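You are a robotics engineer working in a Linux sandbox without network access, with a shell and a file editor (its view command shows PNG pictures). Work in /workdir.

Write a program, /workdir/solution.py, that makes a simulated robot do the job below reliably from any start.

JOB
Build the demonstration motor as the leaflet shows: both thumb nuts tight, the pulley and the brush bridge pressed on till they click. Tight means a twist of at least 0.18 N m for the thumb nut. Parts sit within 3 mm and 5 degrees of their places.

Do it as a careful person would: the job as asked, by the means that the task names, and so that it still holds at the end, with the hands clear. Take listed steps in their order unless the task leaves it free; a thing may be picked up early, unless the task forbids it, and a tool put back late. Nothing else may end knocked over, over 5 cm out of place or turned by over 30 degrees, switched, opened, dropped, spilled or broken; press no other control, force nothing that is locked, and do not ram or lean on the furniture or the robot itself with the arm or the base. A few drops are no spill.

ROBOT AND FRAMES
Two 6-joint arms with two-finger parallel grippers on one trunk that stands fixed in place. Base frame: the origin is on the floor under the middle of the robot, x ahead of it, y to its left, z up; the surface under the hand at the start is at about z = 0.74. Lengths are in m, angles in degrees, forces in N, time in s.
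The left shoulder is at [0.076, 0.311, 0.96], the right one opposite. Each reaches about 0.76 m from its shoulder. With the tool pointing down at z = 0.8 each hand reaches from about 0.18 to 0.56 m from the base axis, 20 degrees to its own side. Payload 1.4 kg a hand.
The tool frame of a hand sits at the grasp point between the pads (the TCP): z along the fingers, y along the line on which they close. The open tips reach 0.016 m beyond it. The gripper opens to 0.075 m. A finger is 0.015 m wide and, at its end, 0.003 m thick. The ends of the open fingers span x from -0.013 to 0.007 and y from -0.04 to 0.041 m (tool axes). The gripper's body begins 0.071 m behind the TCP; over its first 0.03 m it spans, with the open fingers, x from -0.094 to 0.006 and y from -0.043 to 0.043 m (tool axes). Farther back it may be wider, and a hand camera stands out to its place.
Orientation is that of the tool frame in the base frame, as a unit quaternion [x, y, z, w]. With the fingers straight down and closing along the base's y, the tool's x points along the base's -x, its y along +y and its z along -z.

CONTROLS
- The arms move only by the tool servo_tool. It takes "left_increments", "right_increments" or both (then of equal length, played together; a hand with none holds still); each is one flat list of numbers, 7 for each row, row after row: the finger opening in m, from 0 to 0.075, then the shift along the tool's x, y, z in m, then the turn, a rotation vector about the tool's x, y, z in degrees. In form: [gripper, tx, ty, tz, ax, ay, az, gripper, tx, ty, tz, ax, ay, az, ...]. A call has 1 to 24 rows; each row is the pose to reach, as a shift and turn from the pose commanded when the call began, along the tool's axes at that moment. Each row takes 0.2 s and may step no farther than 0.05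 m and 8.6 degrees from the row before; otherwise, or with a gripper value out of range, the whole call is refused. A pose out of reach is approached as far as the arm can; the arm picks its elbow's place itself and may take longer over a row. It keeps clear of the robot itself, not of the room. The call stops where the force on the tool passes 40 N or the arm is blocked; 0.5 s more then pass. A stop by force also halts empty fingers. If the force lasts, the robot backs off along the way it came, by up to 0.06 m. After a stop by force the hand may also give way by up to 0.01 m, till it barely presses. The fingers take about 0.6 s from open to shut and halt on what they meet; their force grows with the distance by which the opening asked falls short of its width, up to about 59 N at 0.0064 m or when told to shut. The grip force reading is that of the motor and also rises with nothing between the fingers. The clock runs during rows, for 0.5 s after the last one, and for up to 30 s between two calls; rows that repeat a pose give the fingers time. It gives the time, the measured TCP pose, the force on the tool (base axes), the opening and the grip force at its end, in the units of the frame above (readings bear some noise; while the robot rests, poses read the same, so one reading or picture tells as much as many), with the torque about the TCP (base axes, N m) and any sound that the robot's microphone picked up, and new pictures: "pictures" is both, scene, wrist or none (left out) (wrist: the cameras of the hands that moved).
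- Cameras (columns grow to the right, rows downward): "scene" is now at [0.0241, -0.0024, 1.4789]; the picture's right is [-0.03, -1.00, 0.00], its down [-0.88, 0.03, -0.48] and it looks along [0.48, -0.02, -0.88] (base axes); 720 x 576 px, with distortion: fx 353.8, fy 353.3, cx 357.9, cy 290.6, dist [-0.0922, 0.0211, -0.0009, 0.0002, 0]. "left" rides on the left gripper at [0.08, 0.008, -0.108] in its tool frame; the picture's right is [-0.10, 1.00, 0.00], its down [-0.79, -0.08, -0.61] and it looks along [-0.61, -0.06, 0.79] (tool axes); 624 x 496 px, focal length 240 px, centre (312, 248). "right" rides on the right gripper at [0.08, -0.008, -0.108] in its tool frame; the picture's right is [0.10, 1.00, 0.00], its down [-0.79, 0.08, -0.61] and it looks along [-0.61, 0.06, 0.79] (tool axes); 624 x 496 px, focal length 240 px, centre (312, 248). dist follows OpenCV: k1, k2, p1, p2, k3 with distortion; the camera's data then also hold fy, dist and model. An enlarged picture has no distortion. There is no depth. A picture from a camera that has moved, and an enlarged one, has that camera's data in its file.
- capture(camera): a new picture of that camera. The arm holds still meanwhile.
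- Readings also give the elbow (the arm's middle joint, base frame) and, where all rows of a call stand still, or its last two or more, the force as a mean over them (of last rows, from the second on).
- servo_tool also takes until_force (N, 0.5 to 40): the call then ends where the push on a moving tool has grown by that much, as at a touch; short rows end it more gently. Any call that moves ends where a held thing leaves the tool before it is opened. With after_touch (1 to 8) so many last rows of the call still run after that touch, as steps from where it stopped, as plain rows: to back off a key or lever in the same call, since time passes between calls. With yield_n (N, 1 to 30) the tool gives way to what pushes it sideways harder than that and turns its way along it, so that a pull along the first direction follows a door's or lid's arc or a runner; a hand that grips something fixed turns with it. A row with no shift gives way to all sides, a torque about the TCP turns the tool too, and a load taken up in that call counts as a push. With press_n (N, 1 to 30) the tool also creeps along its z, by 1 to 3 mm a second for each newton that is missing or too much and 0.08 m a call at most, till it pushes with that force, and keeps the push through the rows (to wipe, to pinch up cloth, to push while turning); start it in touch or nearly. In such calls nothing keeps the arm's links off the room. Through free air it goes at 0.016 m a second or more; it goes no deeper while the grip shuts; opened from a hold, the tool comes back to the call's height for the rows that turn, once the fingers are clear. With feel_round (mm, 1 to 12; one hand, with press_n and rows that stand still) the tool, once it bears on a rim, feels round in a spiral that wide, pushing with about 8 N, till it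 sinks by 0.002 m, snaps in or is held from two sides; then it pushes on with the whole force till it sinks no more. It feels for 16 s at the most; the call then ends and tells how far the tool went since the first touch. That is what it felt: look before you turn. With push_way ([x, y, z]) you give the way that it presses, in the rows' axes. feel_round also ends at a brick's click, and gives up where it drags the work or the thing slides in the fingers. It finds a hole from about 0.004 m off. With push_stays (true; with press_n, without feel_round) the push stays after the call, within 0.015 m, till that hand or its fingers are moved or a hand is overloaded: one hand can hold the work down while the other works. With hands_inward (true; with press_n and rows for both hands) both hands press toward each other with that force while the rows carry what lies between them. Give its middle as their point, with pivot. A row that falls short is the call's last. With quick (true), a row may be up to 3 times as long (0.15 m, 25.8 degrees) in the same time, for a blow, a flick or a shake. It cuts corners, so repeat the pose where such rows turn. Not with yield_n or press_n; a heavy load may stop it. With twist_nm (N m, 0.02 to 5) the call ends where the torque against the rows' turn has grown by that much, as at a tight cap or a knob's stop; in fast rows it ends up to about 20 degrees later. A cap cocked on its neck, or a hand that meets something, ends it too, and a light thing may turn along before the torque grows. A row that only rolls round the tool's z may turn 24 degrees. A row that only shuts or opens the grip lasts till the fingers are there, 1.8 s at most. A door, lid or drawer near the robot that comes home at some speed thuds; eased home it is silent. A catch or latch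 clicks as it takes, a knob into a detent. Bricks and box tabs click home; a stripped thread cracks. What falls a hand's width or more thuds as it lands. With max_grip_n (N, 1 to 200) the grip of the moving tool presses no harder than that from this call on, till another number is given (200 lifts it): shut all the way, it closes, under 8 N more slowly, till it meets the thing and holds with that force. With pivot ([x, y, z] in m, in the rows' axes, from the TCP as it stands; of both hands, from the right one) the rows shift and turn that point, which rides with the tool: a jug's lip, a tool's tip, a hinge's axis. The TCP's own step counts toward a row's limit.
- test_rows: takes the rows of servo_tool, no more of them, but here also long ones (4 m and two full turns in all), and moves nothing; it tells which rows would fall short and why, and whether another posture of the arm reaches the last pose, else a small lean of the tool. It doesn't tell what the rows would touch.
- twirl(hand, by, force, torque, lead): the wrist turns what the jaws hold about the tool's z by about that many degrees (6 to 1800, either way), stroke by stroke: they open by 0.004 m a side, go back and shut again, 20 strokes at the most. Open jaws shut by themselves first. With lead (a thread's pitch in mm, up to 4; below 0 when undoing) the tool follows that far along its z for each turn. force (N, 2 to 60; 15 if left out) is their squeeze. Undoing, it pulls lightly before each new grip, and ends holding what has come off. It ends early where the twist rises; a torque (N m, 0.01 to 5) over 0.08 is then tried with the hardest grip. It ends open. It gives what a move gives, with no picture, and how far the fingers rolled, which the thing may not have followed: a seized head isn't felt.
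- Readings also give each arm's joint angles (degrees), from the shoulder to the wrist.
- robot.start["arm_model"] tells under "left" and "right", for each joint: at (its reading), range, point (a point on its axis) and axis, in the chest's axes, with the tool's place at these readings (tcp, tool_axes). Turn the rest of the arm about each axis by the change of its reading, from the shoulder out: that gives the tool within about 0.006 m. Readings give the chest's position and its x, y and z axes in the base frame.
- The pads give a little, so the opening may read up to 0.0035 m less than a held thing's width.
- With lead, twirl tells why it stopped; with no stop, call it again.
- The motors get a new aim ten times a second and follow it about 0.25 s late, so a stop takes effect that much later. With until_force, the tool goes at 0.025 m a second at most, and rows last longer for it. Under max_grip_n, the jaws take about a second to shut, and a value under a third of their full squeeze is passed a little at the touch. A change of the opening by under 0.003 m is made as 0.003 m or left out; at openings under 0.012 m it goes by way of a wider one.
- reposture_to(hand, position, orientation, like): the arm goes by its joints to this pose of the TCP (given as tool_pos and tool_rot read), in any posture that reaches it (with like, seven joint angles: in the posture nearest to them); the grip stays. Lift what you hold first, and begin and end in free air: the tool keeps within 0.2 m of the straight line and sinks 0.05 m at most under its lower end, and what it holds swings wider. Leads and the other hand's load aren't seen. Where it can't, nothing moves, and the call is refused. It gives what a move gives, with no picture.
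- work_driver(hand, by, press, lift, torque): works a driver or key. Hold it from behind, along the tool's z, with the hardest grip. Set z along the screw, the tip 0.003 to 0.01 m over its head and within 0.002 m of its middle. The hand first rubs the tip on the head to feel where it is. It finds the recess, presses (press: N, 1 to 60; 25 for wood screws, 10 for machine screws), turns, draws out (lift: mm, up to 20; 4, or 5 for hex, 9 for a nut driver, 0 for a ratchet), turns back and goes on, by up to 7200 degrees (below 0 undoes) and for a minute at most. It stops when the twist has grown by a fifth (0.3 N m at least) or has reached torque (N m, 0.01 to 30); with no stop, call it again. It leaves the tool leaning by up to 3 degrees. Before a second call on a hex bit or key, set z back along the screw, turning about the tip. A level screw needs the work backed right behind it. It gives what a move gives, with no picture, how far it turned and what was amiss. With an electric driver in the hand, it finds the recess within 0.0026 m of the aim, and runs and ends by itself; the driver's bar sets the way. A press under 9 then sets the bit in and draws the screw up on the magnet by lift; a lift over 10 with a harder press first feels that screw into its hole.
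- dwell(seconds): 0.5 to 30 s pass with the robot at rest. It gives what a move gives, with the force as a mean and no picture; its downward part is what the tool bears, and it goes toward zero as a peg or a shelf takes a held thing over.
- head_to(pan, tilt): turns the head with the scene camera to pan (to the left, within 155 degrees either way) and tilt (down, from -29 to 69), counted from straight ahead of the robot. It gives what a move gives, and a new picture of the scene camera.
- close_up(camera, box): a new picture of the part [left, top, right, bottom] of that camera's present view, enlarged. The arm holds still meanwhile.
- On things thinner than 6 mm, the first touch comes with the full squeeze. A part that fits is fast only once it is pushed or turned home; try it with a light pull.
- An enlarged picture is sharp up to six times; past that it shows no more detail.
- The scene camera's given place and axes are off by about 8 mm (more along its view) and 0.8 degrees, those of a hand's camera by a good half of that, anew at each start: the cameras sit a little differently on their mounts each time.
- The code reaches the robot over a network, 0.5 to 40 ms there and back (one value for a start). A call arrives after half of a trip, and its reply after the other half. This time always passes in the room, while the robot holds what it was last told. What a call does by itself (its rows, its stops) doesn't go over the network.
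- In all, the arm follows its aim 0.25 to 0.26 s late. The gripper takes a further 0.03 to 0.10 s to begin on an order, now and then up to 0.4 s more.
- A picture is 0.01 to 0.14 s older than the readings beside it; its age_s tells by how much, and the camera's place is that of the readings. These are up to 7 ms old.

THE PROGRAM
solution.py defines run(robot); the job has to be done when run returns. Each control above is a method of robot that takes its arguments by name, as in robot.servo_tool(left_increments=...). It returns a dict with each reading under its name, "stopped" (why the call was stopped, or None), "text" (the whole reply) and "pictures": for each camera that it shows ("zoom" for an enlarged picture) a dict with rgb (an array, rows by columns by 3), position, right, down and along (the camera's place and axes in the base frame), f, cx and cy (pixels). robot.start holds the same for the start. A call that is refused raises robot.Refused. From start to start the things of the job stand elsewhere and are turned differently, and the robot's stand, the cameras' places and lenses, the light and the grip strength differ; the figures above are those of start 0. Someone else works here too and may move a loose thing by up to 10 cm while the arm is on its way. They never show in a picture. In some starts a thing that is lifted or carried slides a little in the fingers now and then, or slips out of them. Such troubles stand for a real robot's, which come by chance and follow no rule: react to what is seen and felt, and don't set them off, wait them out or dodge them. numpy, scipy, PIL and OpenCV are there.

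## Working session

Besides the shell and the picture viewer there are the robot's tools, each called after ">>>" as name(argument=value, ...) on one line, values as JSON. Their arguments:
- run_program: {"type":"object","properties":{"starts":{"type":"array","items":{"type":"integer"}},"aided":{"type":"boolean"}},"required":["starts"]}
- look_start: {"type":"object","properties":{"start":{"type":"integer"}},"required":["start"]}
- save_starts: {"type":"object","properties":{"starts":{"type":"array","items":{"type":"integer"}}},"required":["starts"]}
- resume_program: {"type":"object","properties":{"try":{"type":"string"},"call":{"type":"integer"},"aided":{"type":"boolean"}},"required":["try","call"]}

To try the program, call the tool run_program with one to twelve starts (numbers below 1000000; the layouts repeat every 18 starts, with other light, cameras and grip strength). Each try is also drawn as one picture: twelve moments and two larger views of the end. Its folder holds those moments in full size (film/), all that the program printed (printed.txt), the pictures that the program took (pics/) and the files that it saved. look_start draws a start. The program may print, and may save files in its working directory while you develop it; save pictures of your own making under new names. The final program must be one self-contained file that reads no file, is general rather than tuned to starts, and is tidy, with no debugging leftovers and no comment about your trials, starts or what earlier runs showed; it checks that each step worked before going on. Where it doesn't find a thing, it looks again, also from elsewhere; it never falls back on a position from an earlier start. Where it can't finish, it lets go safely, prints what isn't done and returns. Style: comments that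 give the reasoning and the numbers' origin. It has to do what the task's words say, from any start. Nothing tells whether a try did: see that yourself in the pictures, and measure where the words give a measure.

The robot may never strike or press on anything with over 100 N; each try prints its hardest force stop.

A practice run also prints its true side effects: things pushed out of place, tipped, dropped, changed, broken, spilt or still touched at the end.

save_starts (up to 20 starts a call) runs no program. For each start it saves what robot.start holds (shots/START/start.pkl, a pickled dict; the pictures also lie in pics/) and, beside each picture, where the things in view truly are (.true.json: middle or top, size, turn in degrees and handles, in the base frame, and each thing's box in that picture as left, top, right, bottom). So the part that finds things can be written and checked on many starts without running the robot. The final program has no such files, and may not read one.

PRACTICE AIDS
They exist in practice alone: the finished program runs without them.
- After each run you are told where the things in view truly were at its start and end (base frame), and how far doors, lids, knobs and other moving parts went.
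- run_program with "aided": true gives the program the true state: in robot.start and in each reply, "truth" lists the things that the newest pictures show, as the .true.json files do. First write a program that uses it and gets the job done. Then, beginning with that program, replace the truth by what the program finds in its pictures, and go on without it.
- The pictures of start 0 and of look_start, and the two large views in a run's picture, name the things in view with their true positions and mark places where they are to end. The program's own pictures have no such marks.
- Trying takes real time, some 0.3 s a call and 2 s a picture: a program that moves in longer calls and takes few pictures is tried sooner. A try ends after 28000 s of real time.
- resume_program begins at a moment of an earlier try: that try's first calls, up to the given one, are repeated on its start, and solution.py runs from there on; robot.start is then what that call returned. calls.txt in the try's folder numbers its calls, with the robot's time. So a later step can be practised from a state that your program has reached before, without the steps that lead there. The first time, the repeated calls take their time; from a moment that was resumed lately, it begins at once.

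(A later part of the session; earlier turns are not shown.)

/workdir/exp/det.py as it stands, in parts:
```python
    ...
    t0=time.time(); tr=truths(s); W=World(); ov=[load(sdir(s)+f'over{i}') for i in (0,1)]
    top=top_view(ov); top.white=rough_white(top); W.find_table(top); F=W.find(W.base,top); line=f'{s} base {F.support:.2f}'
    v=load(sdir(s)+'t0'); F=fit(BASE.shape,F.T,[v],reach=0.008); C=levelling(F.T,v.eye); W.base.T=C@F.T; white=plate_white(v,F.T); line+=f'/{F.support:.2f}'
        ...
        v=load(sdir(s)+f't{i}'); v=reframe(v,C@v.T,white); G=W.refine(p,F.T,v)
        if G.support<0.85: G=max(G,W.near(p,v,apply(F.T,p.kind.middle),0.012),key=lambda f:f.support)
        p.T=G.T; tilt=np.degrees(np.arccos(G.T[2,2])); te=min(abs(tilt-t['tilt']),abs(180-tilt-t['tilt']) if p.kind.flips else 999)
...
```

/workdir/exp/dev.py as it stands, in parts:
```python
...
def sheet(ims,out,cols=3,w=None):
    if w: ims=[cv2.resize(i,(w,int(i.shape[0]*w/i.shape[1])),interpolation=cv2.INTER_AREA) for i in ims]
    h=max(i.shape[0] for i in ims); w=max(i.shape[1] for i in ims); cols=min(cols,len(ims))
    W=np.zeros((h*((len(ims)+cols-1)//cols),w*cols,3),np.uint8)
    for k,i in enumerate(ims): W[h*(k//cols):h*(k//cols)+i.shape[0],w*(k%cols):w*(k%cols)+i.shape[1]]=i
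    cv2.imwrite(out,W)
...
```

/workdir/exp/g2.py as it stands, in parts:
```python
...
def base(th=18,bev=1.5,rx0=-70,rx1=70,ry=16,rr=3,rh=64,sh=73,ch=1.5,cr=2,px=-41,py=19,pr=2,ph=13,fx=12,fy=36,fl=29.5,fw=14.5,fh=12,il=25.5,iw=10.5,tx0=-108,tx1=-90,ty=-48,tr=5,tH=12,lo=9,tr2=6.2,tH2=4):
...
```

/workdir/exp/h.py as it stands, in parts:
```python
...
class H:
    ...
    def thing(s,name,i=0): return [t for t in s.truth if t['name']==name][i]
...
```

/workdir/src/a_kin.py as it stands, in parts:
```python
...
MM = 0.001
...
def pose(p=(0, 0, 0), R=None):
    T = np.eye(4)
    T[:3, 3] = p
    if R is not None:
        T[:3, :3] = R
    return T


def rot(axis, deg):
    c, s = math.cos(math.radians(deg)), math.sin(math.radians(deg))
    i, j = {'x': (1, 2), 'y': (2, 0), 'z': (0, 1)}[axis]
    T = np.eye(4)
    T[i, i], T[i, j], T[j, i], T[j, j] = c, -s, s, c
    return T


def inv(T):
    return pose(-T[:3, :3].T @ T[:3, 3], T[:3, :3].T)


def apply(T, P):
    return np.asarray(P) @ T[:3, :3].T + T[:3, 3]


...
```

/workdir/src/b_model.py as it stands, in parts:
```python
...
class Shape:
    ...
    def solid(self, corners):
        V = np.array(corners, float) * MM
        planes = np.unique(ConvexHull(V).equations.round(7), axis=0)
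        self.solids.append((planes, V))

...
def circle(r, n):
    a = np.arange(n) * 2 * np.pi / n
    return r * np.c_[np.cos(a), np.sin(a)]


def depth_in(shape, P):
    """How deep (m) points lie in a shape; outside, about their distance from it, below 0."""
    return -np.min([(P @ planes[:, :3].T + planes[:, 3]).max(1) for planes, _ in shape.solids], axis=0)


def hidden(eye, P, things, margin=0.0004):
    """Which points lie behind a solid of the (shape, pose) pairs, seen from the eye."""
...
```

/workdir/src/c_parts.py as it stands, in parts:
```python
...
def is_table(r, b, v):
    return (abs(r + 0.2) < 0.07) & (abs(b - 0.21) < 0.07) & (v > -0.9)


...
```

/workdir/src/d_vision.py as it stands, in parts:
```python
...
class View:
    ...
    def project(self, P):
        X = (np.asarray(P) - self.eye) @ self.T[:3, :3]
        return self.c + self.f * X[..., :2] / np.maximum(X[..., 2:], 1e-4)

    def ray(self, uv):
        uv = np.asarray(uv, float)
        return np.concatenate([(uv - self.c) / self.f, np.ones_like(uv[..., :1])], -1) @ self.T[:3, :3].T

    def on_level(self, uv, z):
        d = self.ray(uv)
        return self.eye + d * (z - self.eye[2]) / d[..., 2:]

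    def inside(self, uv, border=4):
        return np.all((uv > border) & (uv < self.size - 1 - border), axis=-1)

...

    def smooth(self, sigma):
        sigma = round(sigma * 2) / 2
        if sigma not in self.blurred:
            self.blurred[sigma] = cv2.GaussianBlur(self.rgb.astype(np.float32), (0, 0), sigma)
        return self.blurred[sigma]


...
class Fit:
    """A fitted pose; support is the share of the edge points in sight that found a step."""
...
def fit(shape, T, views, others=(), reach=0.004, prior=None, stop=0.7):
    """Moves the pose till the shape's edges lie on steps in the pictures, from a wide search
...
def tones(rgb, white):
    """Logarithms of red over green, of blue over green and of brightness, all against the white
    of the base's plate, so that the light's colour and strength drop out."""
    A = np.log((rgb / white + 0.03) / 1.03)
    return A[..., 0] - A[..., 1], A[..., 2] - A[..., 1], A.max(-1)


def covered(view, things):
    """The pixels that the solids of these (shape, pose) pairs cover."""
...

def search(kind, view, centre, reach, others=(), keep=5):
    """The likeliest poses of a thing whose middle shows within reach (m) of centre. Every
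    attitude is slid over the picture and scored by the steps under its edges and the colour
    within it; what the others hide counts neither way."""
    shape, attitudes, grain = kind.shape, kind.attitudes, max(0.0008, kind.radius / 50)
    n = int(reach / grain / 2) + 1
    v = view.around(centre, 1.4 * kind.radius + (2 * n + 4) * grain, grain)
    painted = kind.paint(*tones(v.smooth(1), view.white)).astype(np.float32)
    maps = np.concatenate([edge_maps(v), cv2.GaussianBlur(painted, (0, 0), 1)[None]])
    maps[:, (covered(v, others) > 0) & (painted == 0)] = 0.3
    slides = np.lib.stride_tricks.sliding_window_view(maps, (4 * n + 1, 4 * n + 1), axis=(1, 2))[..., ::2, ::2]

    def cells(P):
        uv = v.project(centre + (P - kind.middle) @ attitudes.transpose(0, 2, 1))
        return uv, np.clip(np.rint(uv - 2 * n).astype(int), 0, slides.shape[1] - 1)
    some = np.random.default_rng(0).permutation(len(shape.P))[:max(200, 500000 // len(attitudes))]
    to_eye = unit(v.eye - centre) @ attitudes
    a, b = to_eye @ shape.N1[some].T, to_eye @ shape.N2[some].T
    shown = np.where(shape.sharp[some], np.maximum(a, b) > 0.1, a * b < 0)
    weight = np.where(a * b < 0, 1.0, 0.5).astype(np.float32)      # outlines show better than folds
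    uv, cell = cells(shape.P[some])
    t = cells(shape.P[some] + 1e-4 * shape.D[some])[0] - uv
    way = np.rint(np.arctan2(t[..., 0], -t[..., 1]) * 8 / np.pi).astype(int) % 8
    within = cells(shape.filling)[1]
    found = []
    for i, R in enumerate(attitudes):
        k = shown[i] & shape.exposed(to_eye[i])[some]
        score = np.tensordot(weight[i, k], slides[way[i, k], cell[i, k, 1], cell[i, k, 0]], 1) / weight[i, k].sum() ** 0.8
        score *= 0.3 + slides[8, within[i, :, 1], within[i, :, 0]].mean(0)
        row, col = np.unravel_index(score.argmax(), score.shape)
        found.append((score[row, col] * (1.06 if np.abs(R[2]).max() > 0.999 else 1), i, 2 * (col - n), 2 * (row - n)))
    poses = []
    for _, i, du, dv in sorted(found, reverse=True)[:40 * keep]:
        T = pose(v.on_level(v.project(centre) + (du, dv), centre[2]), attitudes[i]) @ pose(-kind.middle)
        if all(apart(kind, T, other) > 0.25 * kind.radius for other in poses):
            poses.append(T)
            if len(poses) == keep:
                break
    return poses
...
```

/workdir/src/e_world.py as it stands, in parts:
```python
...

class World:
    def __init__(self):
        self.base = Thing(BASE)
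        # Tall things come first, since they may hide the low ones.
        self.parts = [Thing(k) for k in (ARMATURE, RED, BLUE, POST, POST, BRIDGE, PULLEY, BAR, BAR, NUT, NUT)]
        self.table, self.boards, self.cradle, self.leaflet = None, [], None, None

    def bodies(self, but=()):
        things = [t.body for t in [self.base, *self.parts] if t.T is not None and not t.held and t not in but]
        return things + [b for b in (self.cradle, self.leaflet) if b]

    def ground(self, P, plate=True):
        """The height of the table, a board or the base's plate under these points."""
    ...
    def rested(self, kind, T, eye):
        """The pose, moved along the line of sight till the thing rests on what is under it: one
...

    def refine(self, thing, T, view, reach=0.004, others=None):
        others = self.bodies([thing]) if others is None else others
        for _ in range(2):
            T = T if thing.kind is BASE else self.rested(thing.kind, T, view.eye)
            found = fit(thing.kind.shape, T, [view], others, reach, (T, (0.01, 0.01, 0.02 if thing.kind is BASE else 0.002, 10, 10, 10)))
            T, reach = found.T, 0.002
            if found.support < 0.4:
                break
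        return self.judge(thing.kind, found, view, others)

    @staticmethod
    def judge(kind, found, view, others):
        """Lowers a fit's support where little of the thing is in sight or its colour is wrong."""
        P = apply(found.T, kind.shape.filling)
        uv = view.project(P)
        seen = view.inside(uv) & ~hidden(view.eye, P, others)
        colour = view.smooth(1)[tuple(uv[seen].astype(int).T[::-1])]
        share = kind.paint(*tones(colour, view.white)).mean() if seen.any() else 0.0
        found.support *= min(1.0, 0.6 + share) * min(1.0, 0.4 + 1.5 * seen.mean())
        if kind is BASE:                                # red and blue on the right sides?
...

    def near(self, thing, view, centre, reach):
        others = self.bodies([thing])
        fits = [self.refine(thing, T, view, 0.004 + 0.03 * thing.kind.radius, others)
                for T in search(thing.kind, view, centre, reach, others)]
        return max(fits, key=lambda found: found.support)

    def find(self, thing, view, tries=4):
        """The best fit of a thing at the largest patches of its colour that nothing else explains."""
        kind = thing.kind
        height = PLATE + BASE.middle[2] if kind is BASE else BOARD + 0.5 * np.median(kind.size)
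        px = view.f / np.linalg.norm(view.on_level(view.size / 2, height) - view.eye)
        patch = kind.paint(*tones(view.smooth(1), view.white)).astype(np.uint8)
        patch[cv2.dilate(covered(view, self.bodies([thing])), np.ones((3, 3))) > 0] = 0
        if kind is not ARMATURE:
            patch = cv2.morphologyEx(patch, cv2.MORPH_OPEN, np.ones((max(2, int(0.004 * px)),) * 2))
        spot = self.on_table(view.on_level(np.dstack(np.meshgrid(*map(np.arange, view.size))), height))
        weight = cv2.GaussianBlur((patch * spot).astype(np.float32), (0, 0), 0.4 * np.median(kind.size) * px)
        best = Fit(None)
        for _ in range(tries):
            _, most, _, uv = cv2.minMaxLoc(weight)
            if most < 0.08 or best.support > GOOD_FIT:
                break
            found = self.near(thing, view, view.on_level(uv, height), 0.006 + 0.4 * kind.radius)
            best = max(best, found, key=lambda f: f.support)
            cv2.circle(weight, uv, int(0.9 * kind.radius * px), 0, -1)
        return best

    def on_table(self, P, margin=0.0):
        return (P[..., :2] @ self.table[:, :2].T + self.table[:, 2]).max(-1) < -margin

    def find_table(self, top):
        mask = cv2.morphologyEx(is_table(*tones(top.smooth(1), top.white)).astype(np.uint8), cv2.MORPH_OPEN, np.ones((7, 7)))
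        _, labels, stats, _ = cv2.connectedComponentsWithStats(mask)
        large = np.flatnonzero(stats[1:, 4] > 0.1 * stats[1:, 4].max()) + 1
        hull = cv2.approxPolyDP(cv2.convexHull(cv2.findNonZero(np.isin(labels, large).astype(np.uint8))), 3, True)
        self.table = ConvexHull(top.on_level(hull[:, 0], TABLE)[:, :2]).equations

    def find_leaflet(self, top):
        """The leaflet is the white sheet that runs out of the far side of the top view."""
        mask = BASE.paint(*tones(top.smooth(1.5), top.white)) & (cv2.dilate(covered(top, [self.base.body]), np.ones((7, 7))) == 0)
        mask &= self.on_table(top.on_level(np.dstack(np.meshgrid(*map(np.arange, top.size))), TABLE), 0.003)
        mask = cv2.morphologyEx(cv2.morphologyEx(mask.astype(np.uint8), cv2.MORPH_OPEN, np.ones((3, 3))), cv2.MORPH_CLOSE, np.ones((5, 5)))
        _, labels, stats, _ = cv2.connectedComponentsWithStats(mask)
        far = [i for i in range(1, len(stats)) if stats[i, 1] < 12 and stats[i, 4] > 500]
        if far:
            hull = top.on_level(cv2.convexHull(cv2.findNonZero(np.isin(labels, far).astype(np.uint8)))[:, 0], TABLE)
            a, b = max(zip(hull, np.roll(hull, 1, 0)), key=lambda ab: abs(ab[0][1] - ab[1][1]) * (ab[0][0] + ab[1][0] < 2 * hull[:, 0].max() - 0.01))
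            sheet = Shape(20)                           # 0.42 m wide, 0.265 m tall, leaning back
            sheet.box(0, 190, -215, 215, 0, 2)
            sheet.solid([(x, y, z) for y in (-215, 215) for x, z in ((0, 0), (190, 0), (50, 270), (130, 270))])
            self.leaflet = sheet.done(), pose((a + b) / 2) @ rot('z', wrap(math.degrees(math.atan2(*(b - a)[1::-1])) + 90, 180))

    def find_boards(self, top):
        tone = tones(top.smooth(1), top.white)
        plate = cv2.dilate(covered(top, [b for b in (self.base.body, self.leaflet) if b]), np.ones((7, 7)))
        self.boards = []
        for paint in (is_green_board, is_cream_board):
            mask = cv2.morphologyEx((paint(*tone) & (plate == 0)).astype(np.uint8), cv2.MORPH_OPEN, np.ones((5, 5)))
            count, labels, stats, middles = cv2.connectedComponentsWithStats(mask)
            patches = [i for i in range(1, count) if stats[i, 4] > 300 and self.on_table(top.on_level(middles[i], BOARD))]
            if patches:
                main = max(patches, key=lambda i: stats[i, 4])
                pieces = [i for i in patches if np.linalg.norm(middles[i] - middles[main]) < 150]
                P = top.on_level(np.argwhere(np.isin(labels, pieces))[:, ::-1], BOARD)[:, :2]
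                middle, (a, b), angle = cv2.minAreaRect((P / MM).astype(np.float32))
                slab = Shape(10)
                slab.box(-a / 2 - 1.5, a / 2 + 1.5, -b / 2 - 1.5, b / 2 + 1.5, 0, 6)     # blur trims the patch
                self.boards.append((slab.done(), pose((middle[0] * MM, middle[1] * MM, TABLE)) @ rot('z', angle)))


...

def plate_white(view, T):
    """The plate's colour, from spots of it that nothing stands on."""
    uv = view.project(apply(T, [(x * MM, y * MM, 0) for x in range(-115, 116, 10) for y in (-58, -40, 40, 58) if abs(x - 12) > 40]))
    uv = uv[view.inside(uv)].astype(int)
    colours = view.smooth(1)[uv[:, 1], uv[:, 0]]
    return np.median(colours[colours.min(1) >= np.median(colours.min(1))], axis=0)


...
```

View /tmp/a.png

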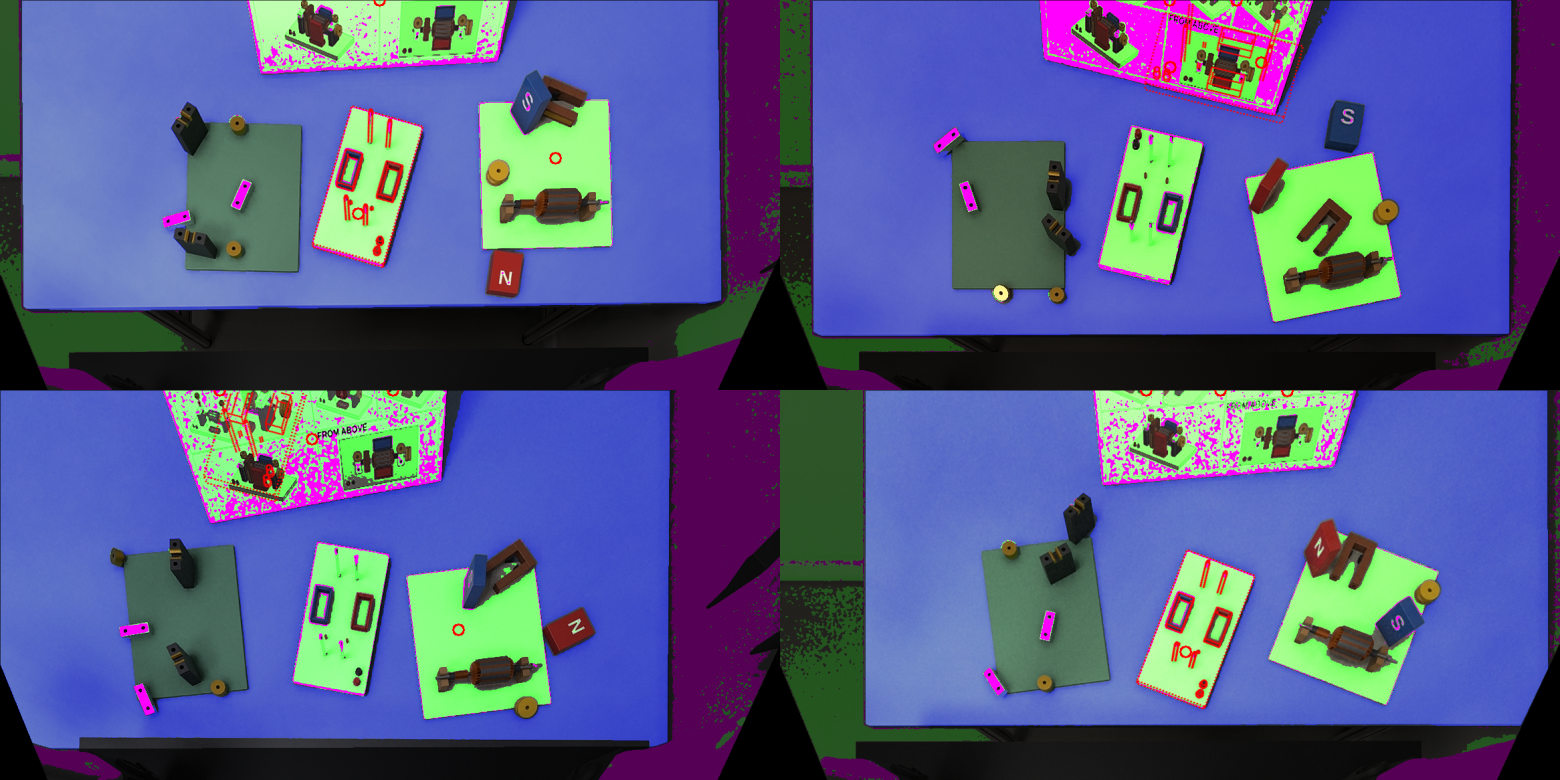

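```bash
cd /workdir; python3 - <<'EOF'
s=open('src/e_world.py').read()
s=s.replace('''        mask = BASE.paint(*tones(top.smooth(1.5), top.white)) & (cv2.dilate(covered(top, [self.base.body]), np.ones((7, 7))) == 0)
        mask &= self.on_table(top.on_level(np.dstack(np.meshgrid(*map(np.arange, top.size))), TABLE), 0.003)
''','''        self.leaflet = None
        mask = BASE.paint(*top.tones()) & (cv2.dilate(covered(top, self.bodies()), np.ones((7, 7))) == 0)
        mask &= self.table_mask(top, TABLE) > 0
''')
s=s.replace('''            sheet.box(0, 190, -215, 215, 0, 2)
            sheet.solid([(x, y, z) for y in (-215, 215) for x, z in ((0, 0), (190, 0), (50, 270), (130, 270))])''','''            sheet.box(-4, 190, -218, 218, 0, 2)
            sheet.solid([(x, y, z) for y in (-218, 218) for x, z in ((-4, 0), (190, 0), (50, 270), (130, 270))])''')
s=s.replace('''        patch = kind.paint(*tones(view.smooth(1), view.white)).astype(np.uint8)
        patch[cv2.dilate(covered(view, self.bodies([thing])), np.ones((3, 3))) > 0] = 0
        if kind is not ARMATURE:
            patch = cv2.morphologyEx(patch, cv2.MORPH_OPEN, np.ones((max(2, int(0.004 * px)),) * 2))
        spot = self.on_table(view.on_level(np.dstack(np.meshgrid(*map(np.arange, view.size))), height))
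        weight = cv2.GaussianBlur((patch * spot).astype(np.float32), (0, 0), 0.4 * np.median(kind.size) * px)
''','''        # A part may lie on the base's plate, so only what stands on the plate is left out.
        known = [(shape, T) for shape, T in self.bodies([thing]) if shape is not BASE.shape or kind in (RED, BLUE, BAR)]
        free = self.table_mask(view, height) * (1 - cv2.dilate(covered(view, known), np.ones((3, 3))))

        def density(paint, width):
            patch = cv2.morphologyEx(paint(*view.tones()) * free, cv2.MORPH_OPEN, np.ones((max(2, int(width * px)),) * 2))
            return cv2.stackBlur(patch.astype(np.float32), (int(min(np.median(kind.size), 0.09) * px) * 2 + 1,) * 2)
        weight = density(kind.paint, 0.004)
        if kind is BASE:                                # white, with some red and some blue near
            weight *= np.minimum(1, 40 * np.sqrt(np.abs(density(RED.paint, 0) * density(BLUE.paint, 0))))
''')
s=s.replace('''    def find_table(self, top):
        mask = cv2.morphologyEx(is_table(*tones(top.smooth(1), top.white))''','''    def table_mask(self, view, height):
        uv = np.dstack(np.meshgrid(*(np.arange(0, n, 4) + 1.5 for n in view.size)))
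        mask = self.on_table(view.on_level(uv, height), 0.003) & (view.ray(uv)[..., 2] < 0)
        return cv2.resize(mask.astype(np.uint8), tuple(view.size), interpolation=cv2.INTER_NEAREST)

    def find_table(self, top):
        mask = cv2.morphologyEx(is_table(*top.tones())''')
s=s.replace("tone = tones(top.smooth(1), top.white)","tone = top.tones()")
s=s.replace('''        return self.judge(thing.kind, found, view, others)
''','''        return self.judge(thing.kind, right_way_up(thing.kind, found, view, others), view, others)
''')
s=s.replace('''def plate_white(''','''def right_way_up(kind, found, view, others):
    """A post's top has the brass of the bearing, and a magnet's letter stands nearer its top."""
    if kind is POST:
        spots = [(x, y, z) for x in (-9, 9) for y in (-5, 0, 5) for z in (46.5 if y == 0 else 50,)]
        spots += [(x, y, 53.5) for x in (-6, 0, 6) for y in (-5, 5)]
        def mark(r, b, v): return np.clip(-b, 0, 1)
    elif kind in (RED, BLUE):
        spots = [(x, y, z) for x in range(-10, 11, 2) for y in (-10, 10) for z in range(46, 59, 2)]
        def mark(r, b, v): return np.clip(1 - 2 * np.hypot(r, b), 0, 1)
    else:
        return found
    marks = []
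    for T in (found.T, found.T @ pose(kind.middle) @ rot('x', 180) @ pose(-kind.middle)):
        P = apply(T, np.array(spots) * MM)
        uv = view.project(P)
        seen = view.inside(uv) & ~hidden(view.eye, P, [(kind.shape, T), *others], 0.0012)
        colour = view.smooth(1)[tuple(np.rint(uv[seen]).astype(int).T[::-1])]
        marks.append((mark(*tones(colour, view.white)).mean() if seen.any() else 0.12 * (kind is POST), T))
    if marks[1][0] > marks[0][0] + 0.03:
        found.T = marks[1][1]
    return found


def plate_white(''')
open('src/e_world.py','w').write(s)
s=open('src/d_vision.py').read()
s=s.replace('''    def smooth(self, sigma):''','''    def tones(self):
        if 'tones' not in self.blurred:
            self.blurred['tones'] = tones(self.smooth(1), np.float32(self.white))
        return self.blurred['tones']

    def smooth(self, sigma):''').replace("kind.paint(*tones(v.smooth(1), view.white))","kind.paint(*v.tones())")
open('src/d_vision.py','w').write(s)
s=open('exp/det.py').read()
s=s.replace("W.find_table(top); F=W.find(W.base,top)","W.find_table(top); W.find_leaflet(top); F=W.find(W.base,top)")
open('exp/det.py','w').write(s)
EOF
export OMP_NUM_THREADS=1 OPENBLAS_NUM_THREADS=1; (python3 exp/det.py 10 11 12 13 14 15 16 17 > /tmp/o2.txt 2>&1; mv /tmp/a.png /tmp/b.png) & sleep 20; time python3 exp/det.py 1 2 3 4 5 6 7 8 9; wait; cat /tmp/o2.txt
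```

```text
1 base 0.86/0.93 bar 0.79/0.00 82d bar 0.87/0.00 85d | yaw -0.3 rms [0.9 0.7 1.6] [('post', [2.0, 1.0, -4.0]), ('bar', [181.0, -388.0, -0.0]), ('bar', [217.0, -401.0, -1.0])] [[261.0, 200.0], [262.0, 232.0]] 11s
2 base 0.87/0.86 bri 0.80/0.74 14d bar 0.76/0.00 88d | yaw -0.5 rms [1.9 1.7 2.7] [('armature', [2.0, -2.0, -3.0]), ('bridge', [-5.0, 5.0, 7.0]), ('bar', [230.0, -39.0, 9.0])] [[200.0, 260.0], [261.0, 231.0]] 12s
3 base 0.81/0.90 bri 0.80/0.67 62d | yaw -0.2 rms [0.9 0.7 1.9] [('armature', [1.0, -2.0, -4.0]), ('post', [2.0, 1.0, -4.0]), ('bridge', [-35.0, 6.0, 39.0])] [[261.0, 201.0], [232.0, 263.0]] 13s
4 base 0.88/0.89 bar 0.82/0.00 62d bar 0.77/0.00 69d | yaw 0.0 rms [0.8 0.6 1.9] [('bar', [232.0, -173.0, 16.0]), ('bar', [197.0, -174.0, 17.0])] [[270.0, 203.0], [261.0, 231.0]] 11s
5 base 0.86/0.86 | yaw 0.4 rms [0.7 0.5 1.7] [('armature', [1.0, -1.0, -5.0])] [[261.0, 201.0], [261.0, 231.0]] 10s
6 base 0.86/0.93 | yaw 0.3 rms [0.8 0.7 1.6] [('post', [2.0, 2.0, -3.0])] [[261.0, 200.0], [262.0, 232.0]] 8s
7 base 0.82/0.92 bar 0.96/0.76 0d | yaw 0.8 rms [0.6 0.5 1.6] [('armature', [1.0, -1.0, -4.0])] [[261.0, 200.0], [231.0, 262.0]] 10s
8 base 0.86/0.88 arm 0.82/0.80 1d pul 0.95/0.87 8d bar 0.86/0.59 17d | yaw 0.9 rms [0.9 0.5 2.5] [('pulley', [-1.0, -0.0, 4.0]), ('bar', [-2.0, 0.0, 6.0])] [[260.0, 200.0], [262.0, 232.0]] 9s
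9 base 0.89/0.91 | yaw 0.1 rms [0.7 0.7 1.7] [('post', [1.0, 1.0, -4.0])] [[199.0, 259.0], [232.0, 262.0]] 8s
10 base 0.88/0.92 nut 0.90/0.88 43d | yaw 1.0 rms [1.2 1.  2. ] [('nut', [3.0, 2.0, 3.0])] [[200.0, 261.0], [232.0, 262.0]] 7s
11 base 0.88/0.93 pul 0.98/0.90 12d bar 0.78/0.00 79d bar 0.71/0.00 75d | yaw 0.5 rms [0.9 0.8 2.1] [('bar', [235.0, 115.0, 16.0]), ('bar', [216.0, 108.0, 16.0])] [[261.0, 200.0], [231.0, 261.0]] 8s
12 base 0.88/0.92 | yaw 0.3 rms [1.3 0.8 2.2] [('post', [3.0, 2.0, -5.0]), ('bridge', [1.0, -1.0, -4.0])] [[200.0, 262.0], [262.0, 232.0]] 7s
13 base 0.85/0.92 pul 0.87/0.59 9d bar 0.89/0.63 30d | yaw -0.5 rms [1.9 1.  4.8] [('pulley', [-3.0, 3.0, 4.0]), ('bar', [-5.0, 0.0, 15.0])] [[259.0, 201.0], [262.0, 232.0]] 10s
14 base 0.86/0.93 pul 0.87/0.59 7d | yaw 0.4 rms [1.3 1.1 1.9] [('pulley', [-3.0, 3.0, 4.0])] [[201.0, 261.0], [262.0, 232.0]] 11s
15 base 0.84/0.92 bar 0.93/0.79 7d bar 0.80/0.52 50d | yaw -0.2 rms [1.4 1.1 4. ] [('post', [2.0, 1.0, -4.0]), ('post', [1.0, 2.0, -4.0]), ('bridge', [1.0, -0.0, -4.0]), ('bar', [-4.0, -3.0, 12.0])] [[200.0, 260.0], [262.0, 231.0]] 11s
16 base 0.65/0.93 | yaw 0.3 rms [0.7 0.9 1.5] [] [[260.0, 200.0], [232.0, 262.0]] 10s
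17 base 0.88/0.91 bar 0.76/0.00 80d | yaw -0.0 rms [0.9 1.  1.9] [('post', [2.0, 1.0, -3.0]), ('bar', [302.0, -387.0, 2.0])] [[200.0, 260.0], [261.0, 232.0]] 14s
real	1m35.060s
user	2m48.365s
sys	0m7.139s
```

```bash
cd /workdir; export OMP_NUM_THREADS=1 OPENBLAS_NUM_THREADS=1; python3 -m cProfile -s tottime exp/det.py 1 4 11 17 2>&1 | head -28 | cut -c1-150
```

```text
1 base 0.86/0.93 bar 0.79/0.00 82d bar 0.87/0.00 85d | yaw -0.3 rms [0.9 0.7 1.6] [('post', [2.0, 1.0, -4.0]), ('bar', [181.0, -388.0, -0.0]), ('bar',
4 base 0.88/0.89 bar 0.82/0.00 62d bar 0.77/0.00 69d | yaw 0.0 rms [0.8 0.6 1.9] [('bar', [232.0, -173.0, 16.0]), ('bar', [197.0, -174.0, 17.0])] [[27
11 base 0.88/0.93 pul 0.98/0.90 12d bar 0.78/0.00 79d bar 0.71/0.00 75d | yaw 0.5 rms [0.9 0.8 2.1] [('bar', [235.0, 115.0, 16.0]), ('bar', [216.0, 10
17 base 0.88/0.91 bar 0.76/0.00 80d | yaw -0.0 rms [0.9 1.  1.9] [('post', [2.0, 1.0, -3.0]), ('bar', [302.0, -387.0, 2.0])] [[200.0, 260.0], [261.0, 
         14499917 function calls (14480517 primitive calls) in 60.161 seconds

   Ordered by: internal time

   ncalls  tottime  percall  cumtime  percall filename:lineno(function)
       84   22.760    0.271   41.748    0.497 d_vision.py:188(search)
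    14717    4.669    0.000    4.672    0.000 d_vision.py:21(project)
   822531    4.387    0.000    4.387    0.000 {method 'reduce' of 'numpy.ufunc' objects}
   168934    3.259    0.000    4.807    0.000 numeric.py:1002(tensordot)
     3693    3.039    0.001    4.119    0.001 b_model.py:84(hidden)
      252    2.356    0.009    6.468    0.026 d_vision.py:200(cells)
   172537    1.301    0.000    3.479    0.000 _methods.py:117(_mean)
   168934    1.028    0.000    1.718    0.000 b_model.py:66(exposed)
       56    0.835    0.015    0.835    0.015 {imread}
    91711    0.636    0.000    0.654    0.000 a_kin.py:34(apply)
     1285    0.626    0.000    1.381    0.001 d_vision.py:89(steps_across)
      875    0.623    0.001    7.563    0.009 d_vision.py:115(fit)
    31147    0.599    0.000    0.837    0.000 _index_tricks_impl.py:344(__getitem__)
        8    0.598    0.075    2.116    0.265 e_world.py:20(top_view)
   675736    0.526    0.000    0.746    0.000 {built-in method math.prod}
   236288    0.520    0.000    0.520    0.000 {method 'astype' of 'numpy.ndarray' objects}
    21827    0.427    0.000    1.453    0.000 numeric.py:1556(cross)
   172537    0.413    0.000    0.527    0.000 _methods.py:75(_count_reduce_items)
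   136241    0.370    0.000    0.582    0.000 numeric.py:1420(normalize_axis_tuple)
```

View /tmp/c.png

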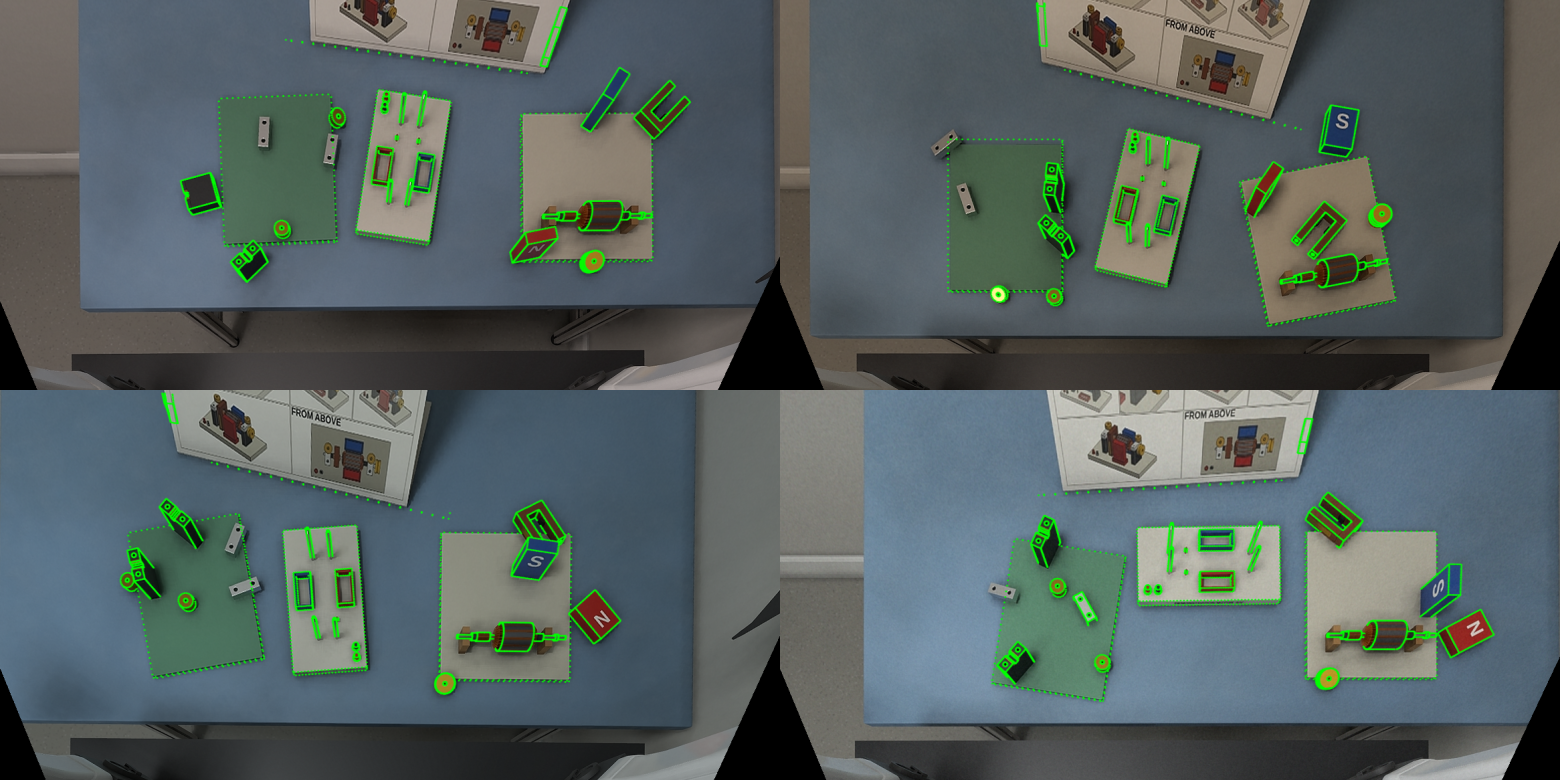

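```bash
cd /workdir; python3 - <<'EOF'
s=open('src/e_world.py').read()
s=s.replace('''            hull = top.on_level(cv2.convexHull(cv2.findNonZero(np.isin(labels, far).astype(np.uint8)))[:, 0], TABLE)
''','''            hull = top.on_level(polygon(np.isin(labels, far)), TABLE)
''')
s=s.replace('''        hull = cv2.approxPolyDP(cv2.convexHull(cv2.findNonZero(np.isin(labels, large).astype(np.uint8))), 3, True)
        self.table = ConvexHull(top.on_level(hull[:, 0], TABLE)[:, :2]).equations''','''        self.table = ConvexHull(top.on_level(polygon(np.isin(labels, large)), TABLE)[:, :2]).equations''')
s=s.replace('''class World:''','''def polygon(mask):
    return cv2.approxPolyDP(cv2.convexHull(cv2.findNonZero(mask.astype(np.uint8))), 4, True)[:, 0]


def lies_flat(kind, T, within=3.0):
    up = np.abs(T[2, :3])
    return (max(up[2], math.hypot(up[0], up[1])) if kind.round else up.max()) > math.cos(math.radians(within))


class World:''')
a=s.index('    def refine('); b=s.index('    @staticmethod\n    def judge')
s=s[:a]+'''    def propped(self, thing, T):
        """Whether a board's edge or another thing is near enough to hold this one at a slant."""
        P = apply(T, thing.kind.shape.P[::3])
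        under = [self.ground(P + d) for d in np.c_[circle(0.003, 4), np.zeros(4)]]
        return np.ptp(under) > 0 or any(depth_in(shape, apply(inv(S), P)).max() > -0.004 for shape, S in self.bodies([thing]))

    def refine(self, thing, T, view, reach=0.004, others=None):
        kind, others = thing.kind, self.bodies([thing]) if others is None else others
        for _ in range(2):
            T = T if kind is BASE else self.rested(kind, T, view.eye)
            found = fit(kind.shape, T, [view], others, reach, (T, (0.01, 0.01, 0.02 if kind is BASE else 0.002, 10, 10, 10)))
            T, reach = found.T, 0.002
            if found.support < 0.4:
                break
        found = self.judge(kind, right_way_up(kind, found, view, others), view, others)
        if kind is not BASE and np.linalg.norm(view.eye - T[:3, 3]) > 0.45:
            found.T = self.rested(kind, found.T, view.eye)
        if not lies_flat(kind, T):
            found.support *= 0.97 if self.propped(thing, found.T) else 0.85
        return found

'''+s[b:]
a=s.index('    def near('); b=s.index('    def find(')
s=s[:a]+'''    def near(self, thing, view, centre, reach):
        """The best fit within reach of centre: lying flat, if that fits well, else in any attitude."""
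        kind, others, best = thing.kind, self.bodies([thing]), Fit(None, -1)
        flat = np.abs(kind.attitudes[:, 2]).max(1) > 0.999
        for attitudes in (kind.attitudes[flat], kind.attitudes[~flat]):
            if len(attitudes) and best.support < 0.87:
                for T in search(kind, attitudes, view, centre, reach, others):
                    best = max(best, self.refine(thing, T, view, 0.003 + 0.04 * kind.radius, others), key=lambda f: f.support)
        return best

'''+s[b:]
open('src/e_world.py','w').write(s)
s=open('src/d_vision.py').read()
s=s.replace("def search(kind, view, centre, reach, others=(), keep=5):","def search(kind, attitudes, view, centre, reach, others=(), keep=4):").replace("shape, attitudes, grain = kind.shape, kind.attitudes, max(0.0008, kind.radius / 50)","shape, grain = kind.shape, max(0.0008, kind.radius / 50)")
s=s.replace("[:max(200, 500000 // len(attitudes))]","[:max(160, 100000 // len(attitudes))]").replace("within = cells(shape.filling)[1]","within = cells(shape.filling[:25])[1]")
s=s.replace('''    for i, R in enumerate(attitudes):''','''    for i in range(len(attitudes)):''').replace('''score[row, col] * (1.06 if np.abs(R[2]).max() > 0.999 else 1)''','score[row, col]')
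s=s.replace('''        score = np.tensordot(weight[i, k], slides[way[i, k], cell[i, k, 1], cell[i, k, 0]], 1) / weight[i, k].sum() ** 0.8
        score *= 0.3 + slides[8, within[i, :, 1], within[i, :, 0]].mean(0)
        row, col = np.unravel_index(score.argmax(), score.shape)
        found.append((score[row, col], i, 2 * (col - n), 2 * (row - n)))''','''        score = weight[i, k] @ slides[way[i, k], cell[i, k, 1], cell[i, k, 0]].reshape(-1, (2 * n + 1) ** 2)
        score *= 0.3 + slides[8, within[i, :, 1], within[i, :, 0]].sum(0).ravel() / 25
        row, col = divmod(score.argmax(), 2 * n + 1)
        found.append((score.max() / (weight[i, k].sum() + 1) ** 0.8, i, 2 * (col - n), 2 * (row - n)))''')
open('src/d_vision.py','w').write(s)
s=open('exp/det.py').read()
s=s.replace("if G.support<0.85: G=","if G.support<0.87 or not lies_flat(p.kind,G.T): G=")
open('exp/det.py','w').write(s)
EOF
export OMP_NUM_THREADS=1 OPENBLAS_NUM_THREADS=1; (python3 exp/det.py 10 11 12 13 14 15 16 17 > /tmp/o2.txt 2>&1; mv /tmp/a.png /tmp/b.png) & sleep 20; time python3 exp/det.py 1 2 3 4 5 6 7 8 9 | cut -d'|' -f1,2 | sed 's/\[\[.*\]\]//'; wait; sed 's/\[\[.*\]\]//' /tmp/o2.txt
```

```text
1 base 0.86/0.93 | yaw -0.4 rms [0.2 0.3 0.3] []  9s
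2 base 0.87/0.86 bar 0.69/0.91 0d | yaw -0.6 rms [0.2 0.4 0.4] []  6s
3 base 0.81/0.90 bar 0.81/0.63 15d | yaw -0.2 rms [0.4 0.7 2.4] [('bar', [-1.0, -2.0, 8.0])]  11s
4 base 0.78/0.89 | yaw 0.1 rms [0.3 0.9 0.5] []  5s
5 base 0.86/0.86 | yaw 0.4 rms [0.4 0.8 0.5] []  10s
6 base 0.86/0.93 | yaw 0.3 rms [0.2 0.3 0.4] []  7s
7 base 0.82/0.92 bar 0.81/0.76 0d | yaw 0.8 rms [0.3 0.4 0.5] []  5s
8 base 0.85/0.88 arm 0.82/0.80 1d pul 0.92/0.84 8d | yaw 0.9 rms [0.5 0.4 1.4] [('pulley', [-0.0, -1.0, 4.0])]  6s
9 base 0.89/0.91 | yaw 0.1 rms [0.3 0.5 0.4] []  3s
10 base 0.88/0.92 | yaw 1.0 rms [0.3 0.2 0.4] []  7s
11 base 0.88/0.93 pul 0.95/0.88 12d | yaw 0.6 rms [0.2 0.3 0.9] []  9s
12 base 0.88/0.92 | yaw 0.3 rms [0.3 0.6 0.4] []  8s
13 base 0.85/0.92 pul 0.85/0.58 9d bar 0.86/0.66 57d | yaw -0.5 rms [1.1 0.9 1.5] [('pulley', [-2.0, 2.0, 2.0]), ('bar', [-2.0, -2.0, 4.0])]  9s
14 base 0.86/0.93 pul 0.84/0.57 7d | yaw 0.4 rms [0.7 0.8 0.8] []  11s
15 base 0.84/0.92 bar 0.91/0.76 7d | yaw -0.0 rms [0.4 0.6 0.4] []  11s
16 base 0.65/0.93 | yaw 0.3 rms [0.2 0.3 0.3] []  5s
17 base 0.87/0.91 | yaw -0.1 rms [0.2 0.4 0.4] []  7s
real	1m6.213s
user	2m11.051s
sys	0m4.054s
```

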